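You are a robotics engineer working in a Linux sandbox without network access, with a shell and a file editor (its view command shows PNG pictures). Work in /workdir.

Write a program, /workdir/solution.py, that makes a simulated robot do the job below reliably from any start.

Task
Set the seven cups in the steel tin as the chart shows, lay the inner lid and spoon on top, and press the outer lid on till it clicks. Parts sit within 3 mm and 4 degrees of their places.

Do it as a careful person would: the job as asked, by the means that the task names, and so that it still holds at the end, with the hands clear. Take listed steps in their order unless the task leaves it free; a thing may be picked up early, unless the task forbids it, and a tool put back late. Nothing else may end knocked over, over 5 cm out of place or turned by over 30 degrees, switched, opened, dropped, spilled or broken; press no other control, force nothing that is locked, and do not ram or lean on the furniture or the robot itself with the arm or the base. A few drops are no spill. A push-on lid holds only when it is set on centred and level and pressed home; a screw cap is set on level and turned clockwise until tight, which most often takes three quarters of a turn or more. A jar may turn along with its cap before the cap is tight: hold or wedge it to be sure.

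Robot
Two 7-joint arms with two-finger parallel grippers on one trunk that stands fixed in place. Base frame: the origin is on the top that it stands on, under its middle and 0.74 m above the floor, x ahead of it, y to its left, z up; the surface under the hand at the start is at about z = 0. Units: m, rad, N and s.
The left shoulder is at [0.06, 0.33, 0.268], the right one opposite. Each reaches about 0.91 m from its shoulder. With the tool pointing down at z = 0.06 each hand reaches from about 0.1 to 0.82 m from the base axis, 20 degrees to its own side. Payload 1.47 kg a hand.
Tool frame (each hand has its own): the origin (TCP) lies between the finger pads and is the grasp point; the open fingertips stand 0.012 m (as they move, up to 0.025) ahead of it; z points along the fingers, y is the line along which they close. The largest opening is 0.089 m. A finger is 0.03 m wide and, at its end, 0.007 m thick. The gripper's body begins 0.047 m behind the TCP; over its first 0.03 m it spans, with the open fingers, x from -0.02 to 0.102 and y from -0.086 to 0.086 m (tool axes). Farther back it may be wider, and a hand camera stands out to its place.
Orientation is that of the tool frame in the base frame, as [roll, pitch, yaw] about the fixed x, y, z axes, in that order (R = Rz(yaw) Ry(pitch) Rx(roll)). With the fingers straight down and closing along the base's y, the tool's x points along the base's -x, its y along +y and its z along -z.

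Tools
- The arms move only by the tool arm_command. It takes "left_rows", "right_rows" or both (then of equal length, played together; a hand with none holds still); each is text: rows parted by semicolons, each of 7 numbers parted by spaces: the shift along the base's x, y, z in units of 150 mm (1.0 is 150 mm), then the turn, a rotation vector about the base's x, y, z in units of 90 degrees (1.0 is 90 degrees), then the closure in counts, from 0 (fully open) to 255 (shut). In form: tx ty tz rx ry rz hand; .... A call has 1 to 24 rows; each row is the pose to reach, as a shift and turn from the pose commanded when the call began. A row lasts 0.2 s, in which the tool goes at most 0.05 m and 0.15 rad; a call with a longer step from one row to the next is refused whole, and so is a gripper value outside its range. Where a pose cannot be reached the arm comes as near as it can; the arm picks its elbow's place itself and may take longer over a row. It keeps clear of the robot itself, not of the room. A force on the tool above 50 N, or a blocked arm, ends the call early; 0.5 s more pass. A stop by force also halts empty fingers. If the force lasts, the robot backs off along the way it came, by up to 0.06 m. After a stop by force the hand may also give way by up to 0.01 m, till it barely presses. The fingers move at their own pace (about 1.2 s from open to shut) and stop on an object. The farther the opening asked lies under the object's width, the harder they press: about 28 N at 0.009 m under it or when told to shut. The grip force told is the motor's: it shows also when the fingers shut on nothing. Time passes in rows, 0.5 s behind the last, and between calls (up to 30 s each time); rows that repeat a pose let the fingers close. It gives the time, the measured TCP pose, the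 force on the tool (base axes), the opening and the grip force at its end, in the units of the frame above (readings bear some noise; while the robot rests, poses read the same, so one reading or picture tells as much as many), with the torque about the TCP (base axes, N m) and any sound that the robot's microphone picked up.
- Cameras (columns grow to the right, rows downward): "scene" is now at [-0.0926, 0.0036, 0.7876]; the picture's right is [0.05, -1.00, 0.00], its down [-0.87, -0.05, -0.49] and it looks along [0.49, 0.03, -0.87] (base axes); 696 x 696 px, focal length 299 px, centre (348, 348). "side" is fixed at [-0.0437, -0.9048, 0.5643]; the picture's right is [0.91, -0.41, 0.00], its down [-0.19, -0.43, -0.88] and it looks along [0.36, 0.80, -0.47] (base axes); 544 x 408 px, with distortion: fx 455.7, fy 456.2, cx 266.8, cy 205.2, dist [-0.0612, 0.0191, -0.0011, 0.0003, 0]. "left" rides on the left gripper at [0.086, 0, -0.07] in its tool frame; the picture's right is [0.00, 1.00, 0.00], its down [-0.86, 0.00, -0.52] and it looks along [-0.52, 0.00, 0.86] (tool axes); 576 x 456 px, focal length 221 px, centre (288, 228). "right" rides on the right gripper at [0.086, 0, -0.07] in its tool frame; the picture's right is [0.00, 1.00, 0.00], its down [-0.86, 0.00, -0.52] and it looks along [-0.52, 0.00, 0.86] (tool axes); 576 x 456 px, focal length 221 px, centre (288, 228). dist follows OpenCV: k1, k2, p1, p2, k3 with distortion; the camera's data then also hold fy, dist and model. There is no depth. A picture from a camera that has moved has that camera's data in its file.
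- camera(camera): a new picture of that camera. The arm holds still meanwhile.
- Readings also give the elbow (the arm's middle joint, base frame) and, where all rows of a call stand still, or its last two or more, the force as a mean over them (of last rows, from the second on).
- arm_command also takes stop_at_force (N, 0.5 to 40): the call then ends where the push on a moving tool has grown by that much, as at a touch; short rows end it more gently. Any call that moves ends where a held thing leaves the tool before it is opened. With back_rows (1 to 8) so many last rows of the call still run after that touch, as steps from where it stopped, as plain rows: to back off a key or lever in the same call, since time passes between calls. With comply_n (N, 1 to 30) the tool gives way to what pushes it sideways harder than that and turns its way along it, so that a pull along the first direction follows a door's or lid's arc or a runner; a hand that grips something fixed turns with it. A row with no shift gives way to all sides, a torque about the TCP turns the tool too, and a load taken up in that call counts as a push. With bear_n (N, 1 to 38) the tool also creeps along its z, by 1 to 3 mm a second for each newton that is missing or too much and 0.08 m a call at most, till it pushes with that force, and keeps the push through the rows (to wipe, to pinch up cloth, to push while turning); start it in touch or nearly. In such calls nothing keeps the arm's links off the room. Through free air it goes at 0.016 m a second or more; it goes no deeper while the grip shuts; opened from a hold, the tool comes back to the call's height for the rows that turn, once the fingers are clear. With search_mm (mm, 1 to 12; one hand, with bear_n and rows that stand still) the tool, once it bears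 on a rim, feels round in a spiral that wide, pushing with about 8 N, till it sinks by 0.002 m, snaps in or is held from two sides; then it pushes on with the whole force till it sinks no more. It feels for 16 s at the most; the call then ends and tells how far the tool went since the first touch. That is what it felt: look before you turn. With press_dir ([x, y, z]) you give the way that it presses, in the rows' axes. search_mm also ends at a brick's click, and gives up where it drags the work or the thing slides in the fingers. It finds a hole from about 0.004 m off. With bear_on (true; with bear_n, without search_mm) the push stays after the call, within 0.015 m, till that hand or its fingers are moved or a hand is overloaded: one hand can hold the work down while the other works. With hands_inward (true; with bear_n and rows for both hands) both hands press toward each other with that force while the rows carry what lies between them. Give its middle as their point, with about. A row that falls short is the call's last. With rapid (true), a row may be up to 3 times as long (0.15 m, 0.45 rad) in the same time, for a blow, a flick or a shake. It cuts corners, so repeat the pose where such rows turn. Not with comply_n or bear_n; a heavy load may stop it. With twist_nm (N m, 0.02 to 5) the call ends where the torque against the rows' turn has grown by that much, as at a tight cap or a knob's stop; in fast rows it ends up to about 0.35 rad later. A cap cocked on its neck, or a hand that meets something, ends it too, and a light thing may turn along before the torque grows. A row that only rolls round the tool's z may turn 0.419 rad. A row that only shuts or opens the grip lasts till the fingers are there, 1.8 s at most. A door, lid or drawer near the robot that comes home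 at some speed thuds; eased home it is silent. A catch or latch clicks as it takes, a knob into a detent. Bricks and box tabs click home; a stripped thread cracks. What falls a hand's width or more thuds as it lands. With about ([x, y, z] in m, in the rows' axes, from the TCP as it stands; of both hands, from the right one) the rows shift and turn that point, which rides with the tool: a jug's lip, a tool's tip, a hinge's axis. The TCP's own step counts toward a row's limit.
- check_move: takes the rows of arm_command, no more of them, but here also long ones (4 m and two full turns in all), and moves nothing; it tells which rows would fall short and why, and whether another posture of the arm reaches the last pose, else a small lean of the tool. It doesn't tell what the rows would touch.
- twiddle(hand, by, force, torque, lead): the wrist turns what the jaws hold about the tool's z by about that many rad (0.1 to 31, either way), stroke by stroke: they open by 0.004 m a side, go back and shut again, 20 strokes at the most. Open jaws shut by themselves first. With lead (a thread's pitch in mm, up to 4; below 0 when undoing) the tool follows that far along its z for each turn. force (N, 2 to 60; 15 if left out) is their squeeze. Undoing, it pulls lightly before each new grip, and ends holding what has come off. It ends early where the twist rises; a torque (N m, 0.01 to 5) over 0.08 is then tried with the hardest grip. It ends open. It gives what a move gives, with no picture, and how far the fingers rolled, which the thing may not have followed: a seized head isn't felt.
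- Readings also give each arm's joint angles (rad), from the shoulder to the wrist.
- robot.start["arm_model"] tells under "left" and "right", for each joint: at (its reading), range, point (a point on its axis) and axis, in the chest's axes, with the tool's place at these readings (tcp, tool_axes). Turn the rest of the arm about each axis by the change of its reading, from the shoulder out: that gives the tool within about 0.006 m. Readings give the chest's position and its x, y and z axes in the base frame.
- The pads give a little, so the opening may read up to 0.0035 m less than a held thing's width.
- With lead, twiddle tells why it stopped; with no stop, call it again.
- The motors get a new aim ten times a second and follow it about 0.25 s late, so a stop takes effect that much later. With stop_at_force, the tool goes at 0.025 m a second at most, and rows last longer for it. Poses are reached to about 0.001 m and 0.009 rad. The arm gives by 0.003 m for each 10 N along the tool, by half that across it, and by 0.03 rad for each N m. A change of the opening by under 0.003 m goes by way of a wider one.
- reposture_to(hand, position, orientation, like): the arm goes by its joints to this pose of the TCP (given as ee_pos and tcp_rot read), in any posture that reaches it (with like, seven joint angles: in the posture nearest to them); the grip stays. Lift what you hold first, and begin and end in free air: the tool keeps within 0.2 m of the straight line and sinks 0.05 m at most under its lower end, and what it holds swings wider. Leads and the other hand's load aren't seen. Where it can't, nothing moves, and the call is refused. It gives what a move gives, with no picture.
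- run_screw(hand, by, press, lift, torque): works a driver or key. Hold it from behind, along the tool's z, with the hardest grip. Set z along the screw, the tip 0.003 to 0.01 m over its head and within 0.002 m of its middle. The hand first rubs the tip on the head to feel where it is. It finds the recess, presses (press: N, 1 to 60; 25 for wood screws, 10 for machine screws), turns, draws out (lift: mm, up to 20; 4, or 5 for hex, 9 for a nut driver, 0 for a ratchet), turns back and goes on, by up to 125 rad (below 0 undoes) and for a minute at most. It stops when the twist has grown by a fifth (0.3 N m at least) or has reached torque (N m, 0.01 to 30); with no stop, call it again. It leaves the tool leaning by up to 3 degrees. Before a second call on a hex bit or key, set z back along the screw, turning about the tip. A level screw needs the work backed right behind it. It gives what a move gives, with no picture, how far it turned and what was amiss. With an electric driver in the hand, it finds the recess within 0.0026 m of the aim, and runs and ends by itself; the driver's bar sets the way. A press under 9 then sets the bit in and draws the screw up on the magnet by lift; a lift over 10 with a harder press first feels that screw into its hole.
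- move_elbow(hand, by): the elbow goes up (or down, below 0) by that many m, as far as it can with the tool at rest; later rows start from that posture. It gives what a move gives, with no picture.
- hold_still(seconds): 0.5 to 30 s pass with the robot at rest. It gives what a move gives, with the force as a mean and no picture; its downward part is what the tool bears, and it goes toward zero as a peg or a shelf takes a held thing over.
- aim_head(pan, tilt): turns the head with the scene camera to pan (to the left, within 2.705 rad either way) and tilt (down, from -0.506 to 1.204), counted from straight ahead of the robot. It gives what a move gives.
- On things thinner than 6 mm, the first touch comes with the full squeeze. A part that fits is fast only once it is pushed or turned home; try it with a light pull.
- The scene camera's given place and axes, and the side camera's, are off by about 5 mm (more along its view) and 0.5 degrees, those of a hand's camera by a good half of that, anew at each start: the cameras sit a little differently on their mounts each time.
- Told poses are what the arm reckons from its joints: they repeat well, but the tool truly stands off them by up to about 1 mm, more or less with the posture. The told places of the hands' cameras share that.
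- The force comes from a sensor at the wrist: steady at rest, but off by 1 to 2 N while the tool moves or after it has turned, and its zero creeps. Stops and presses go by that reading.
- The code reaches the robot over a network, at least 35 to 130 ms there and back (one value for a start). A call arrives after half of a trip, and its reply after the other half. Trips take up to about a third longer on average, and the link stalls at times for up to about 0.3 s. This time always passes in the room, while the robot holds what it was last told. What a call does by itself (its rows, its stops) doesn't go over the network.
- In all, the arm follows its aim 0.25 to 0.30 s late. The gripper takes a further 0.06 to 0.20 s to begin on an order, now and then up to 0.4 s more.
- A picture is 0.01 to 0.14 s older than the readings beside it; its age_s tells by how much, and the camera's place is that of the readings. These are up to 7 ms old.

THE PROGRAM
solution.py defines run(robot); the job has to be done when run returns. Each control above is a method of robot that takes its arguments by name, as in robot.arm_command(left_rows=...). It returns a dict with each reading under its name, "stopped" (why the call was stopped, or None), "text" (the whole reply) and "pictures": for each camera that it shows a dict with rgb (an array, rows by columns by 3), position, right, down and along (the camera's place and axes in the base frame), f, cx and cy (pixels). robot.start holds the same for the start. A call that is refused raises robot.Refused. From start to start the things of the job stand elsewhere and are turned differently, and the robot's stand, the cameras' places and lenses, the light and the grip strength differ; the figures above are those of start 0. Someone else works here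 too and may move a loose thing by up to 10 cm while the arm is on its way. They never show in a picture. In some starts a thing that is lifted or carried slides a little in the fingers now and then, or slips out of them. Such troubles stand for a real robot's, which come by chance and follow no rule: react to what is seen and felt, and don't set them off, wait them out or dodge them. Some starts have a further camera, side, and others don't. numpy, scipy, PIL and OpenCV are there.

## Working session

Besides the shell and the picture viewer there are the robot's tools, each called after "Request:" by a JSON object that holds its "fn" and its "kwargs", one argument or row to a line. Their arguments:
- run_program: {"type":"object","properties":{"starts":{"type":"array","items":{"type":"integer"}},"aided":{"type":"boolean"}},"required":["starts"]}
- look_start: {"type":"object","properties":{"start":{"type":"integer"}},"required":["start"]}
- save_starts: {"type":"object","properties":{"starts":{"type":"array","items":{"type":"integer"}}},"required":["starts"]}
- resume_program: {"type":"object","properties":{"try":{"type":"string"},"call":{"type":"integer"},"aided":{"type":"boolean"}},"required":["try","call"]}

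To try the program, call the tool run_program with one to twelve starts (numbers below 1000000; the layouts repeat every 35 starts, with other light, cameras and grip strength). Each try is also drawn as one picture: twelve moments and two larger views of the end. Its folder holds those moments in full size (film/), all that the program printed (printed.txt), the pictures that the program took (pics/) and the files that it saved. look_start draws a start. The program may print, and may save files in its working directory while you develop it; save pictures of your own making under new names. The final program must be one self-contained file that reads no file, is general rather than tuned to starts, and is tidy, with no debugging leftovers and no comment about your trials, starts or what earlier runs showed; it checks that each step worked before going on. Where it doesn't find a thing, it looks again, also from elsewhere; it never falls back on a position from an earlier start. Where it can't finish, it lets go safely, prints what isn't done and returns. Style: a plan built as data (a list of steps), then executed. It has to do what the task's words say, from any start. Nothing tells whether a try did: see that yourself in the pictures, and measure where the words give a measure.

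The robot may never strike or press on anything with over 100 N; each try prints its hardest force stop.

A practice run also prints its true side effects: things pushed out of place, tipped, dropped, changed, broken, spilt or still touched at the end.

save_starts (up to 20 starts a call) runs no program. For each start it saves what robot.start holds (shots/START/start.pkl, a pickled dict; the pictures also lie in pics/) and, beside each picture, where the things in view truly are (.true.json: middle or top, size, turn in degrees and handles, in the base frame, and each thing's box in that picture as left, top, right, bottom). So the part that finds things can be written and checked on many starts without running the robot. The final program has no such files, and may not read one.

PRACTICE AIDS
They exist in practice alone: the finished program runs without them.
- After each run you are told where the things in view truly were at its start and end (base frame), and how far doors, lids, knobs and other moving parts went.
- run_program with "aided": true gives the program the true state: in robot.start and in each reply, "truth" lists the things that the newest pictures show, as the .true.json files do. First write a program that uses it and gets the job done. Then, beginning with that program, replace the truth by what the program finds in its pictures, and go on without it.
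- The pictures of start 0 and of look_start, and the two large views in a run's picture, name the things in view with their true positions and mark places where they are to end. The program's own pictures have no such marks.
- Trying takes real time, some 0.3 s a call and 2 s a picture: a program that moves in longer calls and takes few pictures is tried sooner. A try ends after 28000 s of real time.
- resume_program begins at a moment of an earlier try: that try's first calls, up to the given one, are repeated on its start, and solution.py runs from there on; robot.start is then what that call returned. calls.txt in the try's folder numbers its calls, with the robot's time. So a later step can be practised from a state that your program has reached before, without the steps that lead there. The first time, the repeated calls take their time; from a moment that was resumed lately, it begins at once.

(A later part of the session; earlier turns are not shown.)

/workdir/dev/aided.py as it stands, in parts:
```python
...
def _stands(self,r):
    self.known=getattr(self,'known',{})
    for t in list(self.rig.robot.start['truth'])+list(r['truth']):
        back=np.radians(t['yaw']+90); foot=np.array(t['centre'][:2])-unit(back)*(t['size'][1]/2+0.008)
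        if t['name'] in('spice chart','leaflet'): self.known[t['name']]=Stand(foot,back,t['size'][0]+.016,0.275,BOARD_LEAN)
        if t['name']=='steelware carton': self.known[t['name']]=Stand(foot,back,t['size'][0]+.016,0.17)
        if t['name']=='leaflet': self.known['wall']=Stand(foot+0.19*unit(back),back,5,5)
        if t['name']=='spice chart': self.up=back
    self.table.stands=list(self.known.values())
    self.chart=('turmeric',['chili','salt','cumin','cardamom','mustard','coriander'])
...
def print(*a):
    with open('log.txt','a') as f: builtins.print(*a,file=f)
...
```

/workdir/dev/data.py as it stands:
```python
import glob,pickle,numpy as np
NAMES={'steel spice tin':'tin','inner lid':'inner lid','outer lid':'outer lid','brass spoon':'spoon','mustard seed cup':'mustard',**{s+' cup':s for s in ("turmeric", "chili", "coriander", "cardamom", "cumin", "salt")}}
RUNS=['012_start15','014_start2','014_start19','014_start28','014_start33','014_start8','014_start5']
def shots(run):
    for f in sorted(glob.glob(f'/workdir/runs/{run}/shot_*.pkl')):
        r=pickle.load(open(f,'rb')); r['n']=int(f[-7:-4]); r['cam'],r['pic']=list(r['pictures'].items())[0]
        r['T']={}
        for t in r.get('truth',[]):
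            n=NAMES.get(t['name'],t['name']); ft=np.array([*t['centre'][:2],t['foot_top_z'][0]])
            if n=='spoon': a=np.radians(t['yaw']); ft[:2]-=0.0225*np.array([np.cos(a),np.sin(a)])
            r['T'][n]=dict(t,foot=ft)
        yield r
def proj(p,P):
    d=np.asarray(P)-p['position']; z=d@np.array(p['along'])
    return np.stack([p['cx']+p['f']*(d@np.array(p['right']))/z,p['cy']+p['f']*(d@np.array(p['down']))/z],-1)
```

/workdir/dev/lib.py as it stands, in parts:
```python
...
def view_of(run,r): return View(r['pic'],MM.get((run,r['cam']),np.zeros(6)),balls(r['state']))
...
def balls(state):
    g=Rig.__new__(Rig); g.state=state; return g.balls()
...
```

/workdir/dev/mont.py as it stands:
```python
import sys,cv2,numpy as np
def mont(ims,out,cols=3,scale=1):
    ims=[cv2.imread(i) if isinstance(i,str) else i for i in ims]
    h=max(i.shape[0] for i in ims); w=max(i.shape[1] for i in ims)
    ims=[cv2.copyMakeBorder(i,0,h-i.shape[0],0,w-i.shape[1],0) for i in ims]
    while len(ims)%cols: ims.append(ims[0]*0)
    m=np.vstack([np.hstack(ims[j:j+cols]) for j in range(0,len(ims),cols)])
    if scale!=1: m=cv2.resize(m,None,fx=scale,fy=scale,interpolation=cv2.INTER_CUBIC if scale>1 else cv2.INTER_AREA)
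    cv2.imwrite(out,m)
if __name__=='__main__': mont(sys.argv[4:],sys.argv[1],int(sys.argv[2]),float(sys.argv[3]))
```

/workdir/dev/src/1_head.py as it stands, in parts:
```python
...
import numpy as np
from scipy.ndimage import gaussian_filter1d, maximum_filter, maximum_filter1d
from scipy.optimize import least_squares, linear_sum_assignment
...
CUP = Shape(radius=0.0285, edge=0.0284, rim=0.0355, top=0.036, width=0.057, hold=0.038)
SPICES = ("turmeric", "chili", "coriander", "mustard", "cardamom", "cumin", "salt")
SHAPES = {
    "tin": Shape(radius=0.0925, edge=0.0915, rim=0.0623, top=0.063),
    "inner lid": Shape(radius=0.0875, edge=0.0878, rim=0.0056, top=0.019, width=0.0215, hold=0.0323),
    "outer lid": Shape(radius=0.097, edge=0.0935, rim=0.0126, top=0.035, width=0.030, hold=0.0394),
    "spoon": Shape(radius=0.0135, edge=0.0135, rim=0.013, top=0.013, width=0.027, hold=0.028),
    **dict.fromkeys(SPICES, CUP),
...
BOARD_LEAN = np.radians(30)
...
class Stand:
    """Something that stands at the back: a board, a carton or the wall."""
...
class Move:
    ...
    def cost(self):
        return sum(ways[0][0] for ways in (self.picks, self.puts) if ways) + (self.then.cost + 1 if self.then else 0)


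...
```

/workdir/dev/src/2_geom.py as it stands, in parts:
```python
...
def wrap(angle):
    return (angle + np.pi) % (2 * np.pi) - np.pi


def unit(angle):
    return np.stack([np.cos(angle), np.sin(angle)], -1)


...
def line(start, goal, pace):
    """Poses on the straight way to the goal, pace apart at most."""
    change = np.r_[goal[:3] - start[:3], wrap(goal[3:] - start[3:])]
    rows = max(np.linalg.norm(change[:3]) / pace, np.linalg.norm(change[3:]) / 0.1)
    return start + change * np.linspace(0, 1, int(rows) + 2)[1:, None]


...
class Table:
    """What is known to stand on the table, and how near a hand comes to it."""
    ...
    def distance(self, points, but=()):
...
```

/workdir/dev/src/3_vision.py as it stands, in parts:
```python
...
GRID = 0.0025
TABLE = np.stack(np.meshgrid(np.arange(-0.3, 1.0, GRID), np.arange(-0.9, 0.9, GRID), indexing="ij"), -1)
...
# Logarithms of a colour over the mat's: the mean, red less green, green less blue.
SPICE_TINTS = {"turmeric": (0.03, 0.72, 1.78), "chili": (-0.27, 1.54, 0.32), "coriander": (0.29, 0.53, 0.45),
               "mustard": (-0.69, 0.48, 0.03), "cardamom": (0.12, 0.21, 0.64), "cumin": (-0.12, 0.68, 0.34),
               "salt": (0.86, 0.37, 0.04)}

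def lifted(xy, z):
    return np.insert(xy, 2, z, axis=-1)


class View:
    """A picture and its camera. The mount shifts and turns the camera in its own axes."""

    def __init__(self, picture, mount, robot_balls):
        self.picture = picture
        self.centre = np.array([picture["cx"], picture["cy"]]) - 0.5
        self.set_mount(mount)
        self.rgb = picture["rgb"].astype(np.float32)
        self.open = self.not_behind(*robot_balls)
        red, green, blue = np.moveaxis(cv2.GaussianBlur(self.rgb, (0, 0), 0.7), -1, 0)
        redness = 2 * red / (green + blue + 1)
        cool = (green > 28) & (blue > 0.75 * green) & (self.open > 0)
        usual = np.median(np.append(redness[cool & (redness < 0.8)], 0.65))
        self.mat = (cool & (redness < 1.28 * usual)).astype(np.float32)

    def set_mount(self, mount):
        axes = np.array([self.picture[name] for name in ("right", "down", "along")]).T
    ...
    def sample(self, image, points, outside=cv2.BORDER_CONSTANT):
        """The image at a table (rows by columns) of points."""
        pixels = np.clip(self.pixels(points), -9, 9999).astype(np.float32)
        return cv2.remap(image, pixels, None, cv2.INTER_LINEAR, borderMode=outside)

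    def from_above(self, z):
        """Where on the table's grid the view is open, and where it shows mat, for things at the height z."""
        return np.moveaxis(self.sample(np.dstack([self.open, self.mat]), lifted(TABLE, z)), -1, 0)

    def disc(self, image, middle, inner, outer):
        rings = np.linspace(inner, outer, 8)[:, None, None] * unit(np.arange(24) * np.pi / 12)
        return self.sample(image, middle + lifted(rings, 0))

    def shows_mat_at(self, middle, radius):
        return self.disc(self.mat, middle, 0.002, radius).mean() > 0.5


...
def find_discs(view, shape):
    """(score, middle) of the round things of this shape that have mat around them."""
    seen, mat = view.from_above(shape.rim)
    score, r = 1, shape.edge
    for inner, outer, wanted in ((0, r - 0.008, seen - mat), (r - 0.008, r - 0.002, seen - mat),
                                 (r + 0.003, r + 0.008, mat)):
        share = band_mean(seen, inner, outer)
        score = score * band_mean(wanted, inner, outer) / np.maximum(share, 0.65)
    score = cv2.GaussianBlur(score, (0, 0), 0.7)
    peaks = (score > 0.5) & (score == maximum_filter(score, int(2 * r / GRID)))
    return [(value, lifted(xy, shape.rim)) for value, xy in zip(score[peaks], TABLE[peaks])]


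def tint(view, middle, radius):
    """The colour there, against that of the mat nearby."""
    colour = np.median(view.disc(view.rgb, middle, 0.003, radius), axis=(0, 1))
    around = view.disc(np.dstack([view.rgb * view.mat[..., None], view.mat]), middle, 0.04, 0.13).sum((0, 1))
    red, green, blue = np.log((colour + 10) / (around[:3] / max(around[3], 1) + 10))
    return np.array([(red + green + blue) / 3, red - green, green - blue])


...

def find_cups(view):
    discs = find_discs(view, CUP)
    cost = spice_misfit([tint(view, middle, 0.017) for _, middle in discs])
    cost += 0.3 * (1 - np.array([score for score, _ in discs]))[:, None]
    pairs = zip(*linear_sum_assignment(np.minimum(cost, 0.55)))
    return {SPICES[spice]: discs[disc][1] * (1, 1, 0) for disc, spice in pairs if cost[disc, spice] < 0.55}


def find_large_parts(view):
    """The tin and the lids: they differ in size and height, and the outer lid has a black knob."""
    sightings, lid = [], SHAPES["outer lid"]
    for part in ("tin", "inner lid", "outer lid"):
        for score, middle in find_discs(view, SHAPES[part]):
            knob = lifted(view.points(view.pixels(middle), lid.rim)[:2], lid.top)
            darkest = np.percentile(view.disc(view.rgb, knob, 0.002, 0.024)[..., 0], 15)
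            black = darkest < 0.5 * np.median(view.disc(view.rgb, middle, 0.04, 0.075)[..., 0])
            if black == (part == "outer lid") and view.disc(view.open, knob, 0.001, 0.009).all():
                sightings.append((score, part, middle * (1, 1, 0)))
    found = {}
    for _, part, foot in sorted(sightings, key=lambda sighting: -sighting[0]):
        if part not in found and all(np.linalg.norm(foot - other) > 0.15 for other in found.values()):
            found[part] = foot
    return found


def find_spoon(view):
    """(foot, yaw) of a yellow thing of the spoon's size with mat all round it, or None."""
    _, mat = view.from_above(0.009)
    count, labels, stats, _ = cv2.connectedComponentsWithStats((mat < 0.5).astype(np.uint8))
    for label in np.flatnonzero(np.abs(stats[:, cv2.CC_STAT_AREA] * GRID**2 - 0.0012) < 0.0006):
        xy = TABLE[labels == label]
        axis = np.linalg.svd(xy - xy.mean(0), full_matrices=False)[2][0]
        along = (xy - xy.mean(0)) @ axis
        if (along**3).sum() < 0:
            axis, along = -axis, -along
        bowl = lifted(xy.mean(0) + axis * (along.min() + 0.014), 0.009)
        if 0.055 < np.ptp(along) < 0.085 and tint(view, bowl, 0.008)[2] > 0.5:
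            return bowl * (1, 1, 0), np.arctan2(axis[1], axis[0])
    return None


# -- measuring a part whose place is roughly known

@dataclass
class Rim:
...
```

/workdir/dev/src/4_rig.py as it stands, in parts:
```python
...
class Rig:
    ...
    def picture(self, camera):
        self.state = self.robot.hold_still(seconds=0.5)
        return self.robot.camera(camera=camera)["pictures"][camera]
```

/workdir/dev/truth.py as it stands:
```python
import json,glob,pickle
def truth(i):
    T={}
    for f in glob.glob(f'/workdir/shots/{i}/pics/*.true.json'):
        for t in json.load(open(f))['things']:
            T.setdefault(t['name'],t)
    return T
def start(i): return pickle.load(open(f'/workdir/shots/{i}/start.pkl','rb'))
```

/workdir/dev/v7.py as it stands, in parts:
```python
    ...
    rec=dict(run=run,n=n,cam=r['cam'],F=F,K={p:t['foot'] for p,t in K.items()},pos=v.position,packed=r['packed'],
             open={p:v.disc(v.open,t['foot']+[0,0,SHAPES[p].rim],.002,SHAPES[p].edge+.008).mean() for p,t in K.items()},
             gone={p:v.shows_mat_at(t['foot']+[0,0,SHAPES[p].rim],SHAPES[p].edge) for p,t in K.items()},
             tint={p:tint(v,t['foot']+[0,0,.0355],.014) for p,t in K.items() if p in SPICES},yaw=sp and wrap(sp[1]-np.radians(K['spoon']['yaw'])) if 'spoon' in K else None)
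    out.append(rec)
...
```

View /workdir/view/a.png

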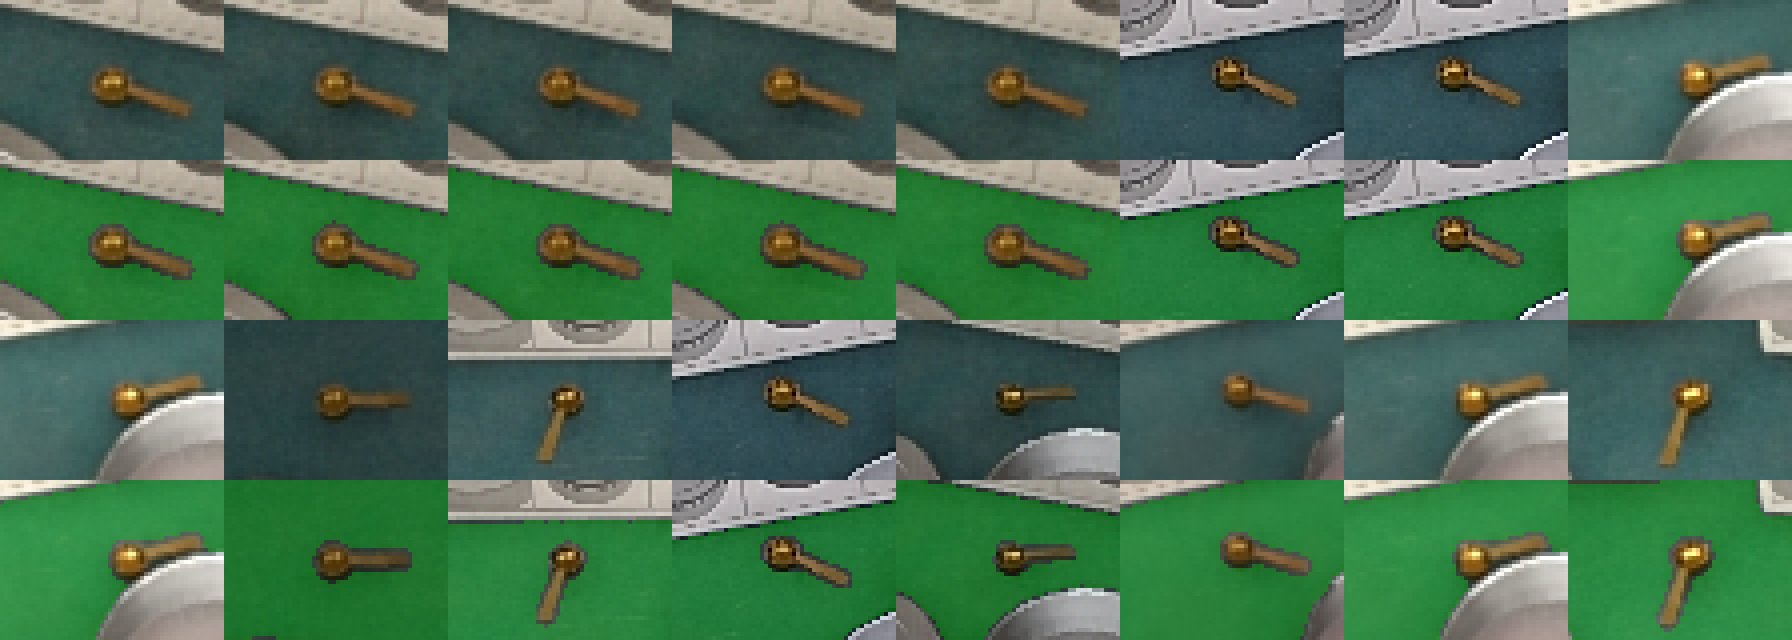

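```bash
cd /workdir/dev && python - <<'E'
p='src/3_vision.py'; s=open(p).read()
a=s.index('def find_spoon(view)'); b=s.index('# -- measuring a part whose')
s=s[:a]+'''def find_spoon(view):
    """(foot, yaw) of a yellow thing of the spoon's size on the mat, or None."""
    red, green, blue = np.moveaxis(view.sample(view.rgb * view.open[..., None], lifted(TABLE, 0.009)), -1, 0)
    brass = (red > 1.6 * blue + 5) & (green > 1.25 * blue) & (red > green)
    brass = cv2.morphologyEx(brass.astype(np.uint8), cv2.MORPH_CLOSE, np.ones((3, 3)))
    _, labels, stats, _ = cv2.connectedComponentsWithStats(brass)
    for label in np.flatnonzero(np.abs(stats[:, cv2.CC_STAT_AREA] * GRID**2 - 0.0011) < 0.0006):
        xy = TABLE[labels == label]
        axis = np.linalg.svd(xy - xy.mean(0), full_matrices=False)[2][0]
        axis *= np.sign((((xy - xy.mean(0)) @ axis)**3).sum())
        along = (xy - xy.mean(0)) @ axis
        bowl = lifted(xy.mean(0) + axis * (along.min() + 0.012), 0.009)
        if (0.057 < np.ptp(along) < 0.088 and view.disc(view.mat, bowl, 0.02, 0.028).mean() > 0.4
                and tint(view, bowl, 0.009)[2] > 0.7):
            return bowl * (1, 1, 0), np.arctan2(axis[1], axis[0])
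    return None


'''+s[b:]
s=s.replace("peaks = (score > 0.5)","peaks = (score > 0.6)").replace("tint(view, middle, 0.017)","tint(view, middle, 0.015)")
s=s.replace("""    cost += 0.3 * (1 - np.array([score for score, _ in discs]))[:, None]
    pairs = zip(*linear_sum_assignment(np.minimum(cost, 0.55)))
    return {SPICES[spice]: discs[disc][1] * (1, 1, 0) for disc, spice in pairs if cost[disc, spice] < 0.55}
""","""    return {SPICES[misfits.argmin()]: middle * (1, 1, 0)
            for (_, middle), misfits in zip(discs, cost) if misfits.min() < 0.2}
""").replace("    discs = find_discs(view, CUP)\n","    discs = sorted(find_discs(view, CUP), key=lambda disc: disc[0])\n")
open(p,'w').write(s)
E
./py v7.py && ./py v8.py | grep -v "^('[a-z]*', '\(hand\|scene\)') \[" ; cat > v10.py <<'E'
from lib import *
import truth as TR
ims=[];ims2=[]
for run in RUNS+['012_start28']:
    S=[r for r in shots(run) if r['n']<6]; T={}
    for r in S: T.update(r['T'])
    if run!='012_start28':
        for r in(S[2],S[5]):
            v=view_of(run,r); im=v.sample(v.rgb,lifted(TABLE,0))[::-1,::-1,::-1].astype('u1')
            ims.append(cv2.resize(im,None,fx=.5,fy=.5,interpolation=cv2.INTER_AREA))
    if 'spice chart' in T:
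        t=T['spice chart']; back=np.radians(t['yaw']+90); foot=np.array(t['centre'][:2])-unit(back)*t['size'][1]/2
        a,u=np.meshgrid(np.arange(.16,-.16,-.001),np.arange(.33,-.02,-.001))
        P=lifted(foot+a[...,None]*unit(back+np.pi/2)+u[...,None]*.5*unit(back),u*.866)
        v=view_of(run,S[5]); im=v.sample(v.rgb,P)[...,::-1].astype('u1').copy(); im[::50,::5]=(255,0,255); im[::5,10::50]=(255,0,255); ims2.append(im)
mont(ims,'../view/a.png',5); mont(ims2,'../view/b.png',5)
E
./py v10.py
```

```text
('hand', 'cup') 387 379 [ 7.04 13.93 29.1 ]
('hand', 'inner lid') 28 28 [ 8.32 14.93 21.  ]
('hand', 'outer lid') 24 24 [ 6.29 13.32 15.94]
('hand', 'spoon') 97 87 [ 9.23 19.78 29.34]
('hand', 'tin') 27 27 [10.6  15.77 21.11]
('scene', 'cup') 311 297 [ 8.39 13.66 19.7 ]
('scene', 'inner lid') 27 27 [ 6.87 13.54 22.98]
('scene', 'outer lid') 52 45 [ 8.94 14.32 18.28]
('scene', 'spoon') 52 49 [ 8.1  12.99 17.72]
('scene', 'tin') 53 53 [ 8.75 13.9  15.59]
bad 0 []
miss 42 [('014_start2', 2, 'chili'), ('014_start19', 4, 'turmeric'), ('014_start33', 1, 'turmeric'), ('014_start33', 5, 'chili'), ('014_start8', 1, 'turmeric'), ('014_start5', 1, 'turmeric'), ('014_start5', 2, 'outer lid'), ('014_start5', 5, 'outer lid'), ('014_start5', 14, 'turmeric'), ('014_start5', 24, 'outer lid'), ('start2', 'scene', 'turmeric'), ('start3', 'scene', 'outer lid'), ('start5', 'scene', 'outer lid'), ('start6', 'scene', 'turmeric'), ('start9', 'scene', 'turmeric'), ('start9', 'scene', 'outer lid'), ('start14', 'scene', 'cumin'), ('start14', 'scene', 'salt'), ('start14', 'right', 'cumin'), ('start18', 'scene', 'turmeric'), ('start18', 'right', 'turmeric'), ('start26', 'scene', 'turmeric'), ('start27', 'scene', 'outer lid'), ('start28', 'scene', 'chili'), ('start28', 'scene', 'cumin'), ('start31',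 'scene', 'chili'), ('start31', 'scene', 'cardamom'), ('start33', 'right', 'turmeric'), ('start34', 'scene', 'chili')]
gone 1 [('start26', 'scene', 'spoon')]
[ 3.17  7.27  8.37 15.14]
```

View /workdir/view/a.png

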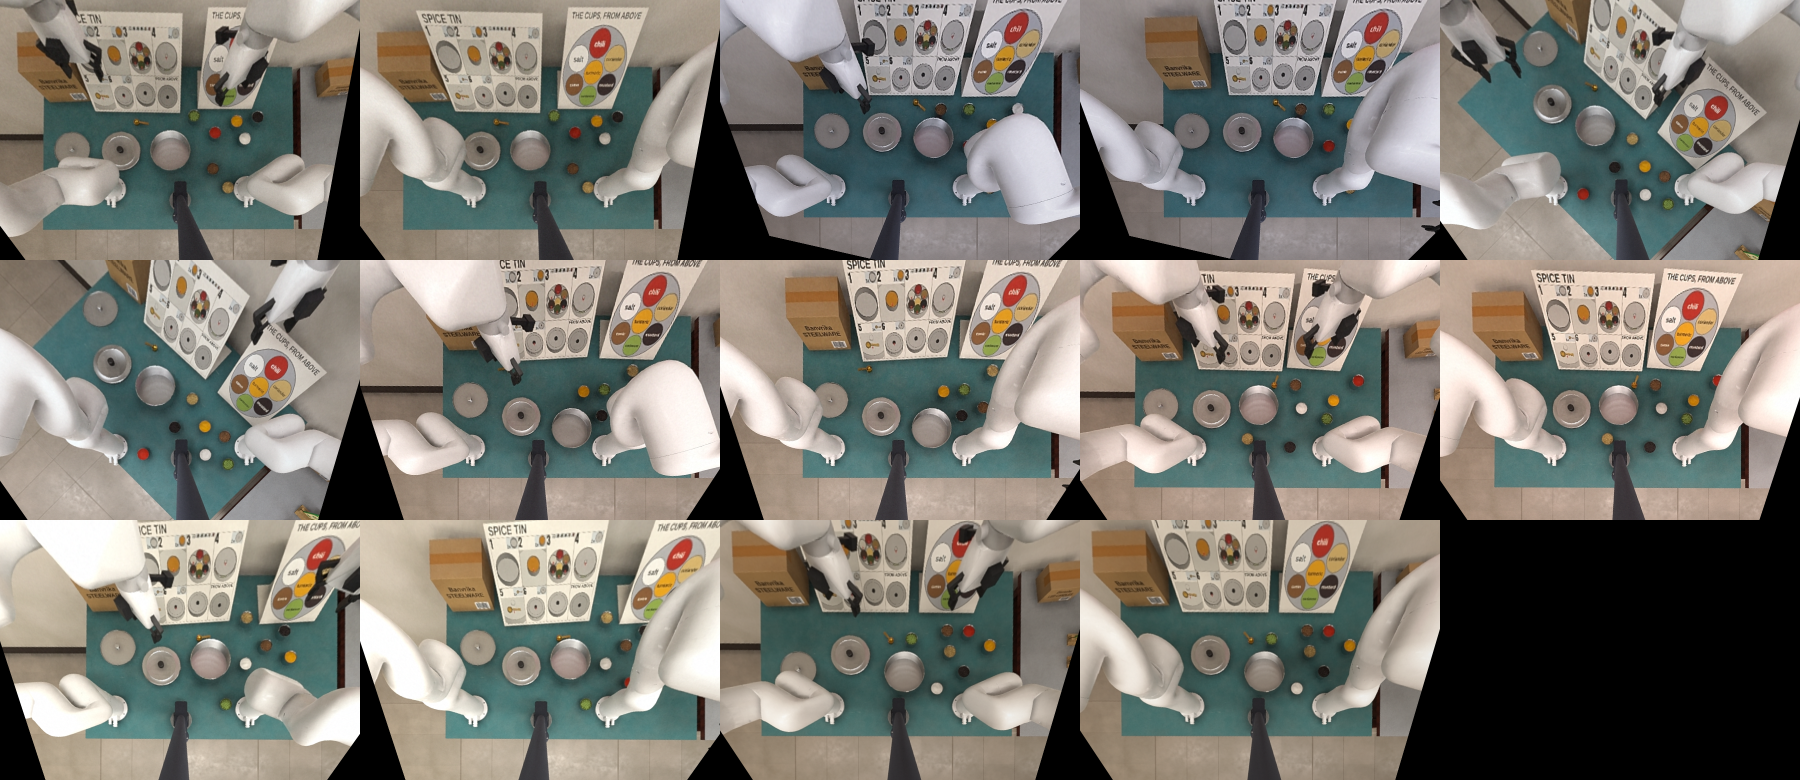

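View /workdir/view/b.png

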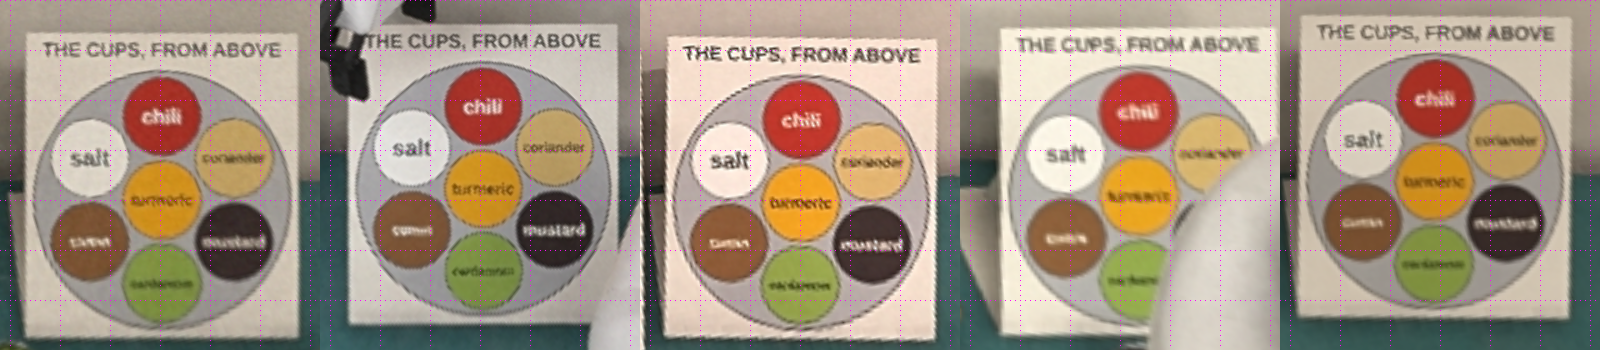

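```bash
cd /workdir/dev && python - <<'E'
p='src/3_vision.py'; s=open(p).read()
s=s.replace("if misfits.min() < 0.2}","if misfits.min() < 0.3}").replace("black = darkest < 0.5 *","black = darkest < 0.62 *")
s=s.replace('''# -- measuring a part whose''','''# -- the back of the table

def bare_mat(views):
    """The places on the table at which any of the views looks steeply at the mat."""
    bare = np.zeros(TABLE.shape[:2], bool)
    for view in views:
        steep = np.linalg.norm(TABLE - view.position[:2], axis=-1) < 1.5 * view.position[2]
        bare |= steep & (view.from_above(0)[1] > 0.5)
    bare = cv2.morphologyEx(bare.astype(np.uint8), cv2.MORPH_OPEN, np.ones((3, 3)))
    _, labels, stats, _ = cv2.connectedComponentsWithStats(bare)
    return TABLE[(bare > 0) & (stats[labels, cv2.CC_STAT_AREA] * GRID**2 > 0.01)]


def find_stands(views):
    """The direction to the table's back, and what stands where the mat is seen to end there."""
    bare = bare_mat(views)
    _, (length, width), angle = cv2.minAreaRect(np.float32(bare * 1000))
    up = wrap(2 * np.radians(angle) + np.pi * (length > width)) / 2
    axes = unit(np.array([up, up + np.pi / 2]))
    backs, lefts = axes @ bare.T
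    wall, columns = np.percentile(backs, 99.8), np.arange(-1.4, 1.4, 0.005)
    ends = np.full(len(columns), -np.inf)
    np.maximum.at(ends, np.searchsorted(columns, lefts), backs)
    ends = median_filter(np.where(ends > wall - 0.28, ends, wall - 0.2), 27) - 0.006
    corners = cv2.approxPolyDP(np.float32(np.c_[ends, columns] * 1000), 6, False)[:, 0] / 1000 @ axes
    stands = [Stand(wall * axes[0], up, 5, 5)]
    for a, b in zip(corners, corners[1:]):
        back = np.arctan2(a[0] - b[0], b[1] - a[1])
        if np.cos(back - up) > 0.8:
            face = lifted((a + b) / 2 + 0.01 * unit(back), 0.03)
            brown = [tint(view, face, 0.02)[2] > 0.3 for view in views if view.disc(view.open, face, 0, 0.02).all()]
            lean = 0 if sum(brown) > len(brown) / 2 else BOARD_LEAN
            stands.append(Stand((a + b) / 2, back, np.linalg.norm(b - a) + 0.02, 0.275, lean))
    return up, stands


def chart_readings(view, stand):
    """(misfit, spices) for each place along a leaning stand at which the chart might be."""
    left, slope = lifted(unit(stand.back + np.pi / 2), 0), lifted(np.sin(stand.lean) * unit(stand.back), np.cos(stand.lean))
    discs = np.vstack([(0, 0), 0.083 * unit(np.arange(6) * np.pi / 3)]) + (0.138, 0)
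    marks = (discs[:, None] + 0.021 * unit(np.arange(16) * np.pi / 8)) @ np.array([slope, left])
    mat = np.median(view.rgb[view.mat > 0], axis=0)
    for along in np.arange(-stand.length / 2, stand.length / 2, 0.01):
        points = lifted(stand.foot, 0) + along * left + marks
        shown = view.sample(view.open, points).min(1) > 0.5
        if shown.sum() >= 6:
            tints = tints_of(view.sample(view.rgb, points)[shown], mat)
            misfits = np.ones((7, 7)) * 0.3
            misfits[shown] = np.median(spice_misfit(tints, CHART_TINTS), axis=1)
            rows, spices = linear_sum_assignment(misfits)
            yield np.sqrt((misfits[rows, spices]**2).mean()), [SPICES[k] for k in spices]


def read_chart(views, stands):
    """The spices on the chart: the middle one, then the ring anticlockwise from the top; or None."""
    readings = [reading for view, stand in product(views, stands) if stand.lean and view.mat.any()
                for reading in chart_readings(view, stand)]
    misfit, spices = min(readings, default=(1, None))
    return spices if misfit < 0.22 else None


# -- measuring a part whose''')
a=s.index('def tint(view'); b=s.index('def find_cups')
s=s[:a]+'''def tints_of(colours, mat):
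    red, green, blue = np.moveaxis(np.log((colours + 10) / (mat + 10)), -1, 0)
    return np.stack([(red + green + blue) / 3, red - green, green - blue], -1)


def tint(view, middle, radius):
    """The colour there, against that of the mat nearby."""
    around = view.disc(np.dstack([view.rgb * view.mat[..., None], view.mat]), middle, 0.04, 0.13).sum((0, 1))
    colour = np.median(view.disc(view.rgb, middle, 0.003, radius), axis=(0, 1))
    return tints_of(colour, around[:3] / max(around[3], 1))


def spice_misfit(tints, usual):
    """How far each tint is from each spice's usual one."""
    return np.linalg.norm((tints[..., None, :] - [usual[spice] for spice in SPICES]) * (0.5, 1, 1), axis=-1)


'''+s[b:]
a=s.index('def find_cups'); b=s.index('def find_large_parts')
s=s[:a]+'''def find_cups(view):
    found = {}
    for _, middle in sorted(find_discs(view, CUP), key=lambda disc: disc[0]):
        misfits = spice_misfit(tint(view, middle, 0.015), SPICE_TINTS)
        if misfits.min() < 0.3:
            found[SPICES[misfits.argmin()]] = middle * (1, 1, 0)
    return found


'''+s[b:]
s=s.replace('''

def lifted(xy''','''CHART_TINTS = dict(SPICE_TINTS)


def lifted(xy''',1)
open(p,'w').write(s)
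E
sed -i 's/maximum_filter, maximum_filter1d/maximum_filter, maximum_filter1d, median_filter/' src/1_head.py
cat > v11.py <<'E'
from lib import *
import truth as TR, sys
def sets():
    for run in RUNS:
        S=[r for r in shots(run) if r['n']<6]; s=int(run.split('start')[1])
        yield run,s,[View(r['pic'],np.zeros(6),balls(r['state'])) for r in S]
    for s in range(35):
        st=TR.start(s); yield 'start',s,[View(st['pictures'][c],np.zeros(6),balls(st)) for c in('scene','left','right')]
ims=[]; TT=[]
for run,s,V in sets():
    T=TR.truth(s); up,stands=find_stands(V); tab=Table(); tab.stands=stands; msg=''
    im=np.zeros((*TABLE.shape[:2],3),'u1'); px=lambda xy:tuple(int(round(q)) for q in((xy-TABLE[0,0])/GRID)[::-1])
    ij=((bare_mat(V)-TABLE[0,0])/GRID).round().astype(int); im[ij[:,0],ij[:,1]]=(90,90,40)
    for k in('spice chart','leaflet','steelware carton'):
        if k in T:
            t=T[k]; back=np.radians(t['yaw']+90); foot=np.array(t['centre'][:2])-unit(back)*t['size'][1]/2; e=unit(back+np.pi/2)*t['size'][0]/2
            cv2.line(im,px(foot-e),px(foot+e),(255,255,255),2)
            z=.15; P=lifted(foot+np.linspace(-1,1,15)[:,None]*e+(0 if 'cart' in k else z*.577)*unit(back),z); d=tab.distance(P)*1000; msg+=f' {k[:4]} {np.median(d):.0f}/{d.max():.0f}'
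            if k=='spice chart':
                left,slope=lifted(unit(back+np.pi/2),0),lifted(.5*unit(back),.866); discs=np.vstack([(0,0),0.083*unit(np.arange(6)*np.pi/3)])+(0.138,0)
                pts=lifted(foot,0)+(discs[:,None]+0.021*unit(np.arange(16)*np.pi/8))@np.array([slope,left])
                for v in V:
                    if v.sample(v.open,pts).min()>.5: TT.append(np.median(tints_of(v.sample(v.rgb,pts),np.median(v.rgb[v.mat>0],axis=0)),axis=1))
    for st in stands: e=unit(st.back+np.pi/2)*st.length/2; cv2.line(im,px(st.foot-e),px(st.foot+e),(0,255,0) if st.lean else (0,0,255),2)
    im=cv2.resize(im[::-1,::-1],None,fx=.36,fy=.36,interpolation=cv2.INTER_AREA); cv2.putText(im,f'{run[:3]} {s}',(3,180),0,.5,(0,255,255),1); ims.append(im)
    R=sorted(r for v,st in product(V,stands) if st.lean for r in chart_readings(v,st)); ok=['turmeric','chili','salt','cumin','cardamom','mustard','coriander']
    print(run[:3],s,round(np.degrees(up),1),len(stands),msg,'| right',next((round(m,2) for m,r in R if r==ok),None),'wrong',next((round(m,2) for m,r in R if r!=ok),None))
mont(ims,'../view/a.png',7); print(len(TT),np.median(TT,0),np.std(TT,0))
E
time ./py v11.py | sed 's/np.float64//g' | awk 'NR<=9 || NR>42'
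```

```text
012 15 0.2 10  spic -61/3 leaf -6/73 stee -11/-9 | right None wrong 0.61
014 2 0.0 8  leaf -4/-3 | right 0.22 wrong 0.48
014 19 -44.2 11  spic -71/6 leaf 1/71 | right None wrong 0.61
014 28 0.0 11  leaf -6/16 | right 0.2 wrong 0.59
014 33 0.0 7  spic -84/-7 leaf -2/-1 | right None wrong 0.53
014 8 -0.3 9  spic -4/79 leaf -4/1 | right 0.39 wrong 0.58
014 5 -0.3 6  spic 5/6 leaf 6/8 | right 0.19 wrong 0.57
sta 0 0.2 11  spic -61/11 leaf -6/-5 | right None wrong 0.52
sta 1 0.0 11  spic -3/68 leaf -5/-0 | right 0.24 wrong 0.43
12 [[ 0.13  0.7   1.32]
 [-0.18  1.44  0.18]
 [ 0.82  0.39  0.03]
 [-0.05  0.7   0.39]
 [ 0.23  0.22  0.68]
 [-0.51  0.53  0.04]
 [ 0.49  0.53  0.42]] [[0.05 0.03 0.03]
 [0.04 0.03 0.01]
 [0.05 0.04 0.01]
 [0.03 0.02 0.01]
 [0.06 0.02 0.02]
 [0.07 0.02 0.01]
 [0.05 0.02 0.01]]
real	0m18.929s
user	0m19.002s
sys	0m0.765s
```

View /workdir/view/a.png

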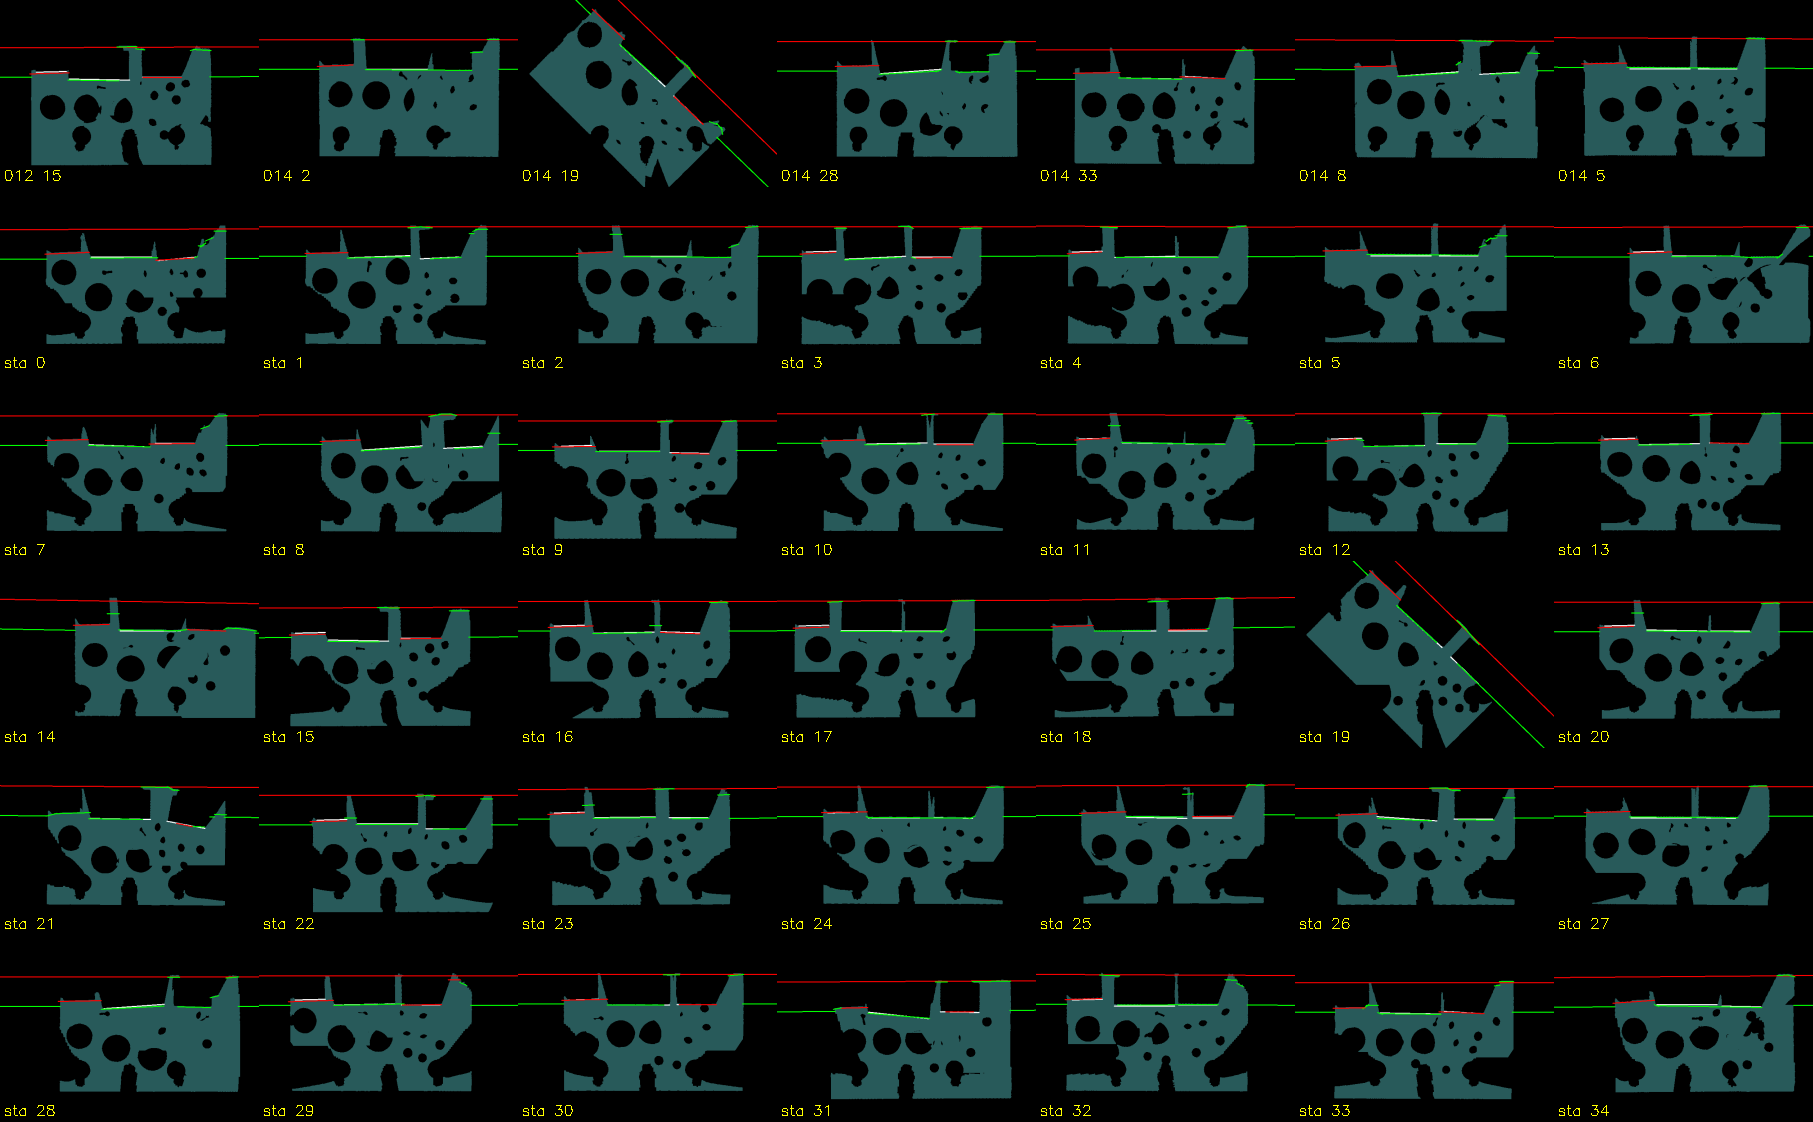

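```bash
cd /workdir/dev && python - <<'E'
p='src/3_vision.py'; s=open(p).read()
s=s.replace('''CHART_TINTS = dict(SPICE_TINTS)
''','''CHART_TINTS = {"turmeric": (0.13, 0.70, 1.32), "chili": (-0.18, 1.44, 0.18), "coriander": (0.49, 0.53, 0.42),
               "mustard": (-0.51, 0.53, 0.04), "cardamom": (0.23, 0.22, 0.68), "cumin": (-0.05, 0.70, 0.39),
               "salt": (0.82, 0.39, 0.03)}
''')
s=s.replace('''            face = lifted((a + b) / 2 + 0.01 * unit(back), 0.03)
            brown = [tint(view, face, 0.02)[2] > 0.3 for view in views if view.disc(view.open, face, 0, 0.02).all()]
            lean = 0 if sum(brown) > len(brown) / 2 else BOARD_LEAN
''','''            face = lifted(np.linspace(a, b, 15)[None] + 0.012 * unit(back), 0.025)
            tints = np.vstack([view.tints(face)[view.sample(view.open, face) > 0.99] for view in views])
            brown = (tints[:, 1] > 0.45) & (tints[:, 2] > 0.27)
            lean = 0 if brown.sum() > 0.4 * len(brown) else BOARD_LEAN
''')
s=s.replace('''    mat = np.median(view.rgb[view.mat > 0], axis=0)
''','').replace("            tints = tints_of(view.sample(view.rgb, points)[shown], mat)\n","").replace("spice_misfit(tints, CHART_TINTS)","spice_misfit(view.tints(points)[shown], CHART_TINTS)")
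s=s.replace(" if stand.lean and view.mat.any()"," if stand.lean")
s=s.replace('''        self.mat = (cool & (redness < 1.28 * usual)).astype(np.float32)
''','''        self.mat = (cool & (redness < 1.28 * usual)).astype(np.float32)
        self.mat_colour = np.array(cv2.mean(self.rgb, self.mat.astype(np.uint8))[:3])
''')
s=s.replace('''    def shows_mat_at(''','''    def tints(self, points):
        red, green, blue = np.moveaxis(np.log((self.sample(self.rgb, points) + 10) / (self.mat_colour + 10)), -1, 0)
        return np.stack([(red + green + blue) / 3, red - green, green - blue], -1)

    def shows_mat_at(''')
a=s.index('def tints_of'); b=s.index('def spice_misfit')
s=s[:a]+s[b:]
s=s.replace('''    def disc(self, image, middle, inner, outer):
        rings = np.linspace(inner, outer, 8)[:, None, None] * unit(np.arange(24) * np.pi / 12)
        return self.sample(image, middle + lifted(rings, 0))

''','')
s=s.replace('''class View:''','''def disc(middle, inner, outer):
    """Points on a level ring."""
    return middle + lifted(np.linspace(inner, outer, 8)[:, None, None] * unit(np.arange(24) * np.pi / 12), 0)


class View:''')
import re
s=re.sub(r"(view|self)\.disc\((\w+\.\w+), (\w+), ([\w.]+), ([\w.]+)\)",r"\1.sample(\2, disc(\3, \4, \5))",s)
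s=s.replace("tint(view, middle, 0.015)","np.median(view.tints(disc(middle, 0.003, 0.015)), axis=(0, 1))").replace("tint(view, bowl, 0.009)[2] > 0.7","np.median(view.tints(disc(bowl, 0.002, 0.009))[..., 2]) > 0.7").replace("key=lambda disc: disc[0]","key=lambda sighting: sighting[0]")
open(p,'w').write(s)
s=open('v11.py').read()
s=s.replace("tints_of(v.sample(v.rgb,pts),np.median(v.rgb[v.mat>0],axis=0))","v.tints(pts)").replace("{np.median(d):.0f}/{d.max():.0f}'","{np.median(d):.0f}/{(d>15).sum()}'")
s=s.replace("    for st in stands: e=","    if run=='012_start15': print([(st.foot.round(2).tolist(),round(float(st.length),2)) for st in stands],T['leaflet'])\n    for st in stands: e=")
open('v11.py','w').write(s)
s=open('v7.py').read()
s=s.replace("v.disc(v.open,t['foot']+[0,0,SHAPES[p].rim],.002,SHAPES[p].edge+.008)","v.sample(v.open,disc(t['foot']+[0,0,SHAPES[p].rim],.002,SHAPES[p].edge+.008))").replace("tint(v,t['foot']+[0,0,.0355],.014)","np.median(v.tints(disc(t['foot']+[0,0,.0355],.003,.014)),axis=(0,1))")
open('v7.py','w').write(s)
E
./py v11.py | sed 's/np.float[36][24]//g; s/right//; s/wrong//' | cut -c1-600
```

```text
[([0.67, 0.0], 5.0), ([0.47, -0.98], 0.85), ([0.65, -0.51], 0.13), ([0.65, -0.44], 0.04), ([0.46, -0.23], 0.27), ([0.66, -0.08], 0.07), ([0.67, 0.02], 0.14), ([0.44, 0.25], 0.36), ([0.49, 0.55], 0.28), ([0.46, 1.04], 0.73)] {'name': 'leaflet', 'centre': [0.542, 0.207, 0.133], 'size': [0.42, 0.193, 0.265], 'yaw': -91.0, 'tilt': 0, 'foot_top_z': [0.0, 0.265], 'box': [-14, 110, 125, 323]}
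012 15 0.2 10  spic -3/0 leaf -6/2 stee -11/0 |  0.05  0.51
014 2 0.0 8  leaf -4/0 |  0.06  0.46
014 19 -44.2 11  spic -1/0 leaf 1/2 |  0.05  0.39
014 28 0.0 11  leaf -6/1 |  0.04  0.46
014 33 0.0 7  spic -2/0 leaf -2/0 |  0.04  0.49
014 8 -0.3 9  spic -4/4 leaf -4/0 |  0.25  0.53
014 5 -0.3 6  spic 5/0 leaf 6/0 |  0.04  0.5
sta 0 0.2 11  spic -0/0 leaf -6/0 |  0.05  0.48
sta 1 0.0 11  spic -3/3 leaf -5/0 |  0.13  0.35
sta 2 0.0 8  leaf -4/0 |  0.07  0.41
sta 3 0.0 11  spic -6/0 leaf -4/1 stee -10/0 |  0.05  0.47
sta 4 -0.2 7  spic -3/0 leaf -5/0 stee -8/0 |  None  0.52
sta 5 0.0 9  spic 5/0 leaf 6/0 |  0.05  0.54
sta 6 0.2 9  leaf -3/0 stee -8/0 |  0.05  0.54
sta 7 0.0 8  spic -4/0 leaf -3/0 |  0.05  0.34
sta 8 0.0 10  spic -5/4 leaf -5/0 |  0.43  0.53
sta 9 0.0 8  spic -5/1 leaf -4/0 stee -7/0 |  0.17  0.45
sta 10 0.0 8  spic -5/1 leaf -6/2 |  0.06  0.48
sta 11 -0.1 9  spic -1/0 leaf 0/0 stee -3/0 |  None  0.56
sta 12 0.0 9  spic -3/1 leaf -2/0 stee -7/2 |  0.04  0.26
sta 13 0.0 8  spic -2/0 leaf -3/2 stee -8/0 |  None  0.53
sta 14 -1.0 11  leaf 4/0 |  0.03  0.52
sta 15 0.2 8  spic -3/0 leaf -6/2 stee -12/0 |  None  0.51
sta 16 0.0 9  spic -5/0 leaf -4/1 stee -8/0 |  None  0.49
sta 17 0.2 8  spic -5/0 leaf -5/0 stee -13/0 |  0.06  0.49
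sta 18 0.6 10  spic 6/0 leaf 2/1 |  None  0.52
sta 19 -44.4 7  spic -1/3 leaf -0/2 |  0.12  0.5
sta 20 0.0 8  spic -6/0 leaf -6/0 stee -9/0 |  None  0.57
sta 21 -0.4 13  spic 3/4 leaf -2/2 |  0.15  0.49
sta 22 0.0 10  spic -2/2 leaf -5/0 stee -10/0 |  None  0.47
sta 23 0.2 9  spic -6/1 leaf -5/0 stee -7/0 |  None  0.56
sta 24 0.0 8  spic -1/0 leaf 1/0 stee 1/0 |  None  0.54
sta 25 0.2 9  spic 9/0 leaf 6/1 |  None  0.44
sta 26 0.0 10  spic -6/1 leaf -5/1 |  None  0.53
sta 27 0.0 6  spic 1/0 leaf 4/0 |  0.19  0.31
sta 28 0.0 9  leaf -7/0 |  0.04  0.42
sta 29 0.0 8  spic 0/0 leaf -3/0 stee -10/0 |  None  0.51
sta 30 0.0 8  spic -1/1 leaf -1/1 stee -2/0 |  None  0.53
sta 31 0.3 9  spic 1/4 leaf -2/0 |  0.04  0.5
sta 32 -0.3 8  spic 1/0 leaf 6/1 stee 4/0 |  None  0.55
sta 33 0.0 11  spic -2/0 leaf -4/0 |  0.12  0.41
sta 34 0.5 8  spic -5/0 leaf -10/0 |  0.05  0.53
12 [[ 0.15  0.68  1.32]
 [-0.15  1.42  0.18]
 [ 0.84  0.38  0.03]
 [-0.05  0.69  0.38]
 [ 0.24  0.21  0.69]
 [-0.53  0.52  0.04]
 [ 0.5   0.52  0.42]] [[0.05 0.03 0.04]
 [0.04 0.02 0.01]
 [0.06 0.03 0.01]
 [0.03 0.02 0.01]
 [0.05 0.02 0.02]
 [0.07 0.02 0.01]
 [0.05 0.02 0.01]]
```

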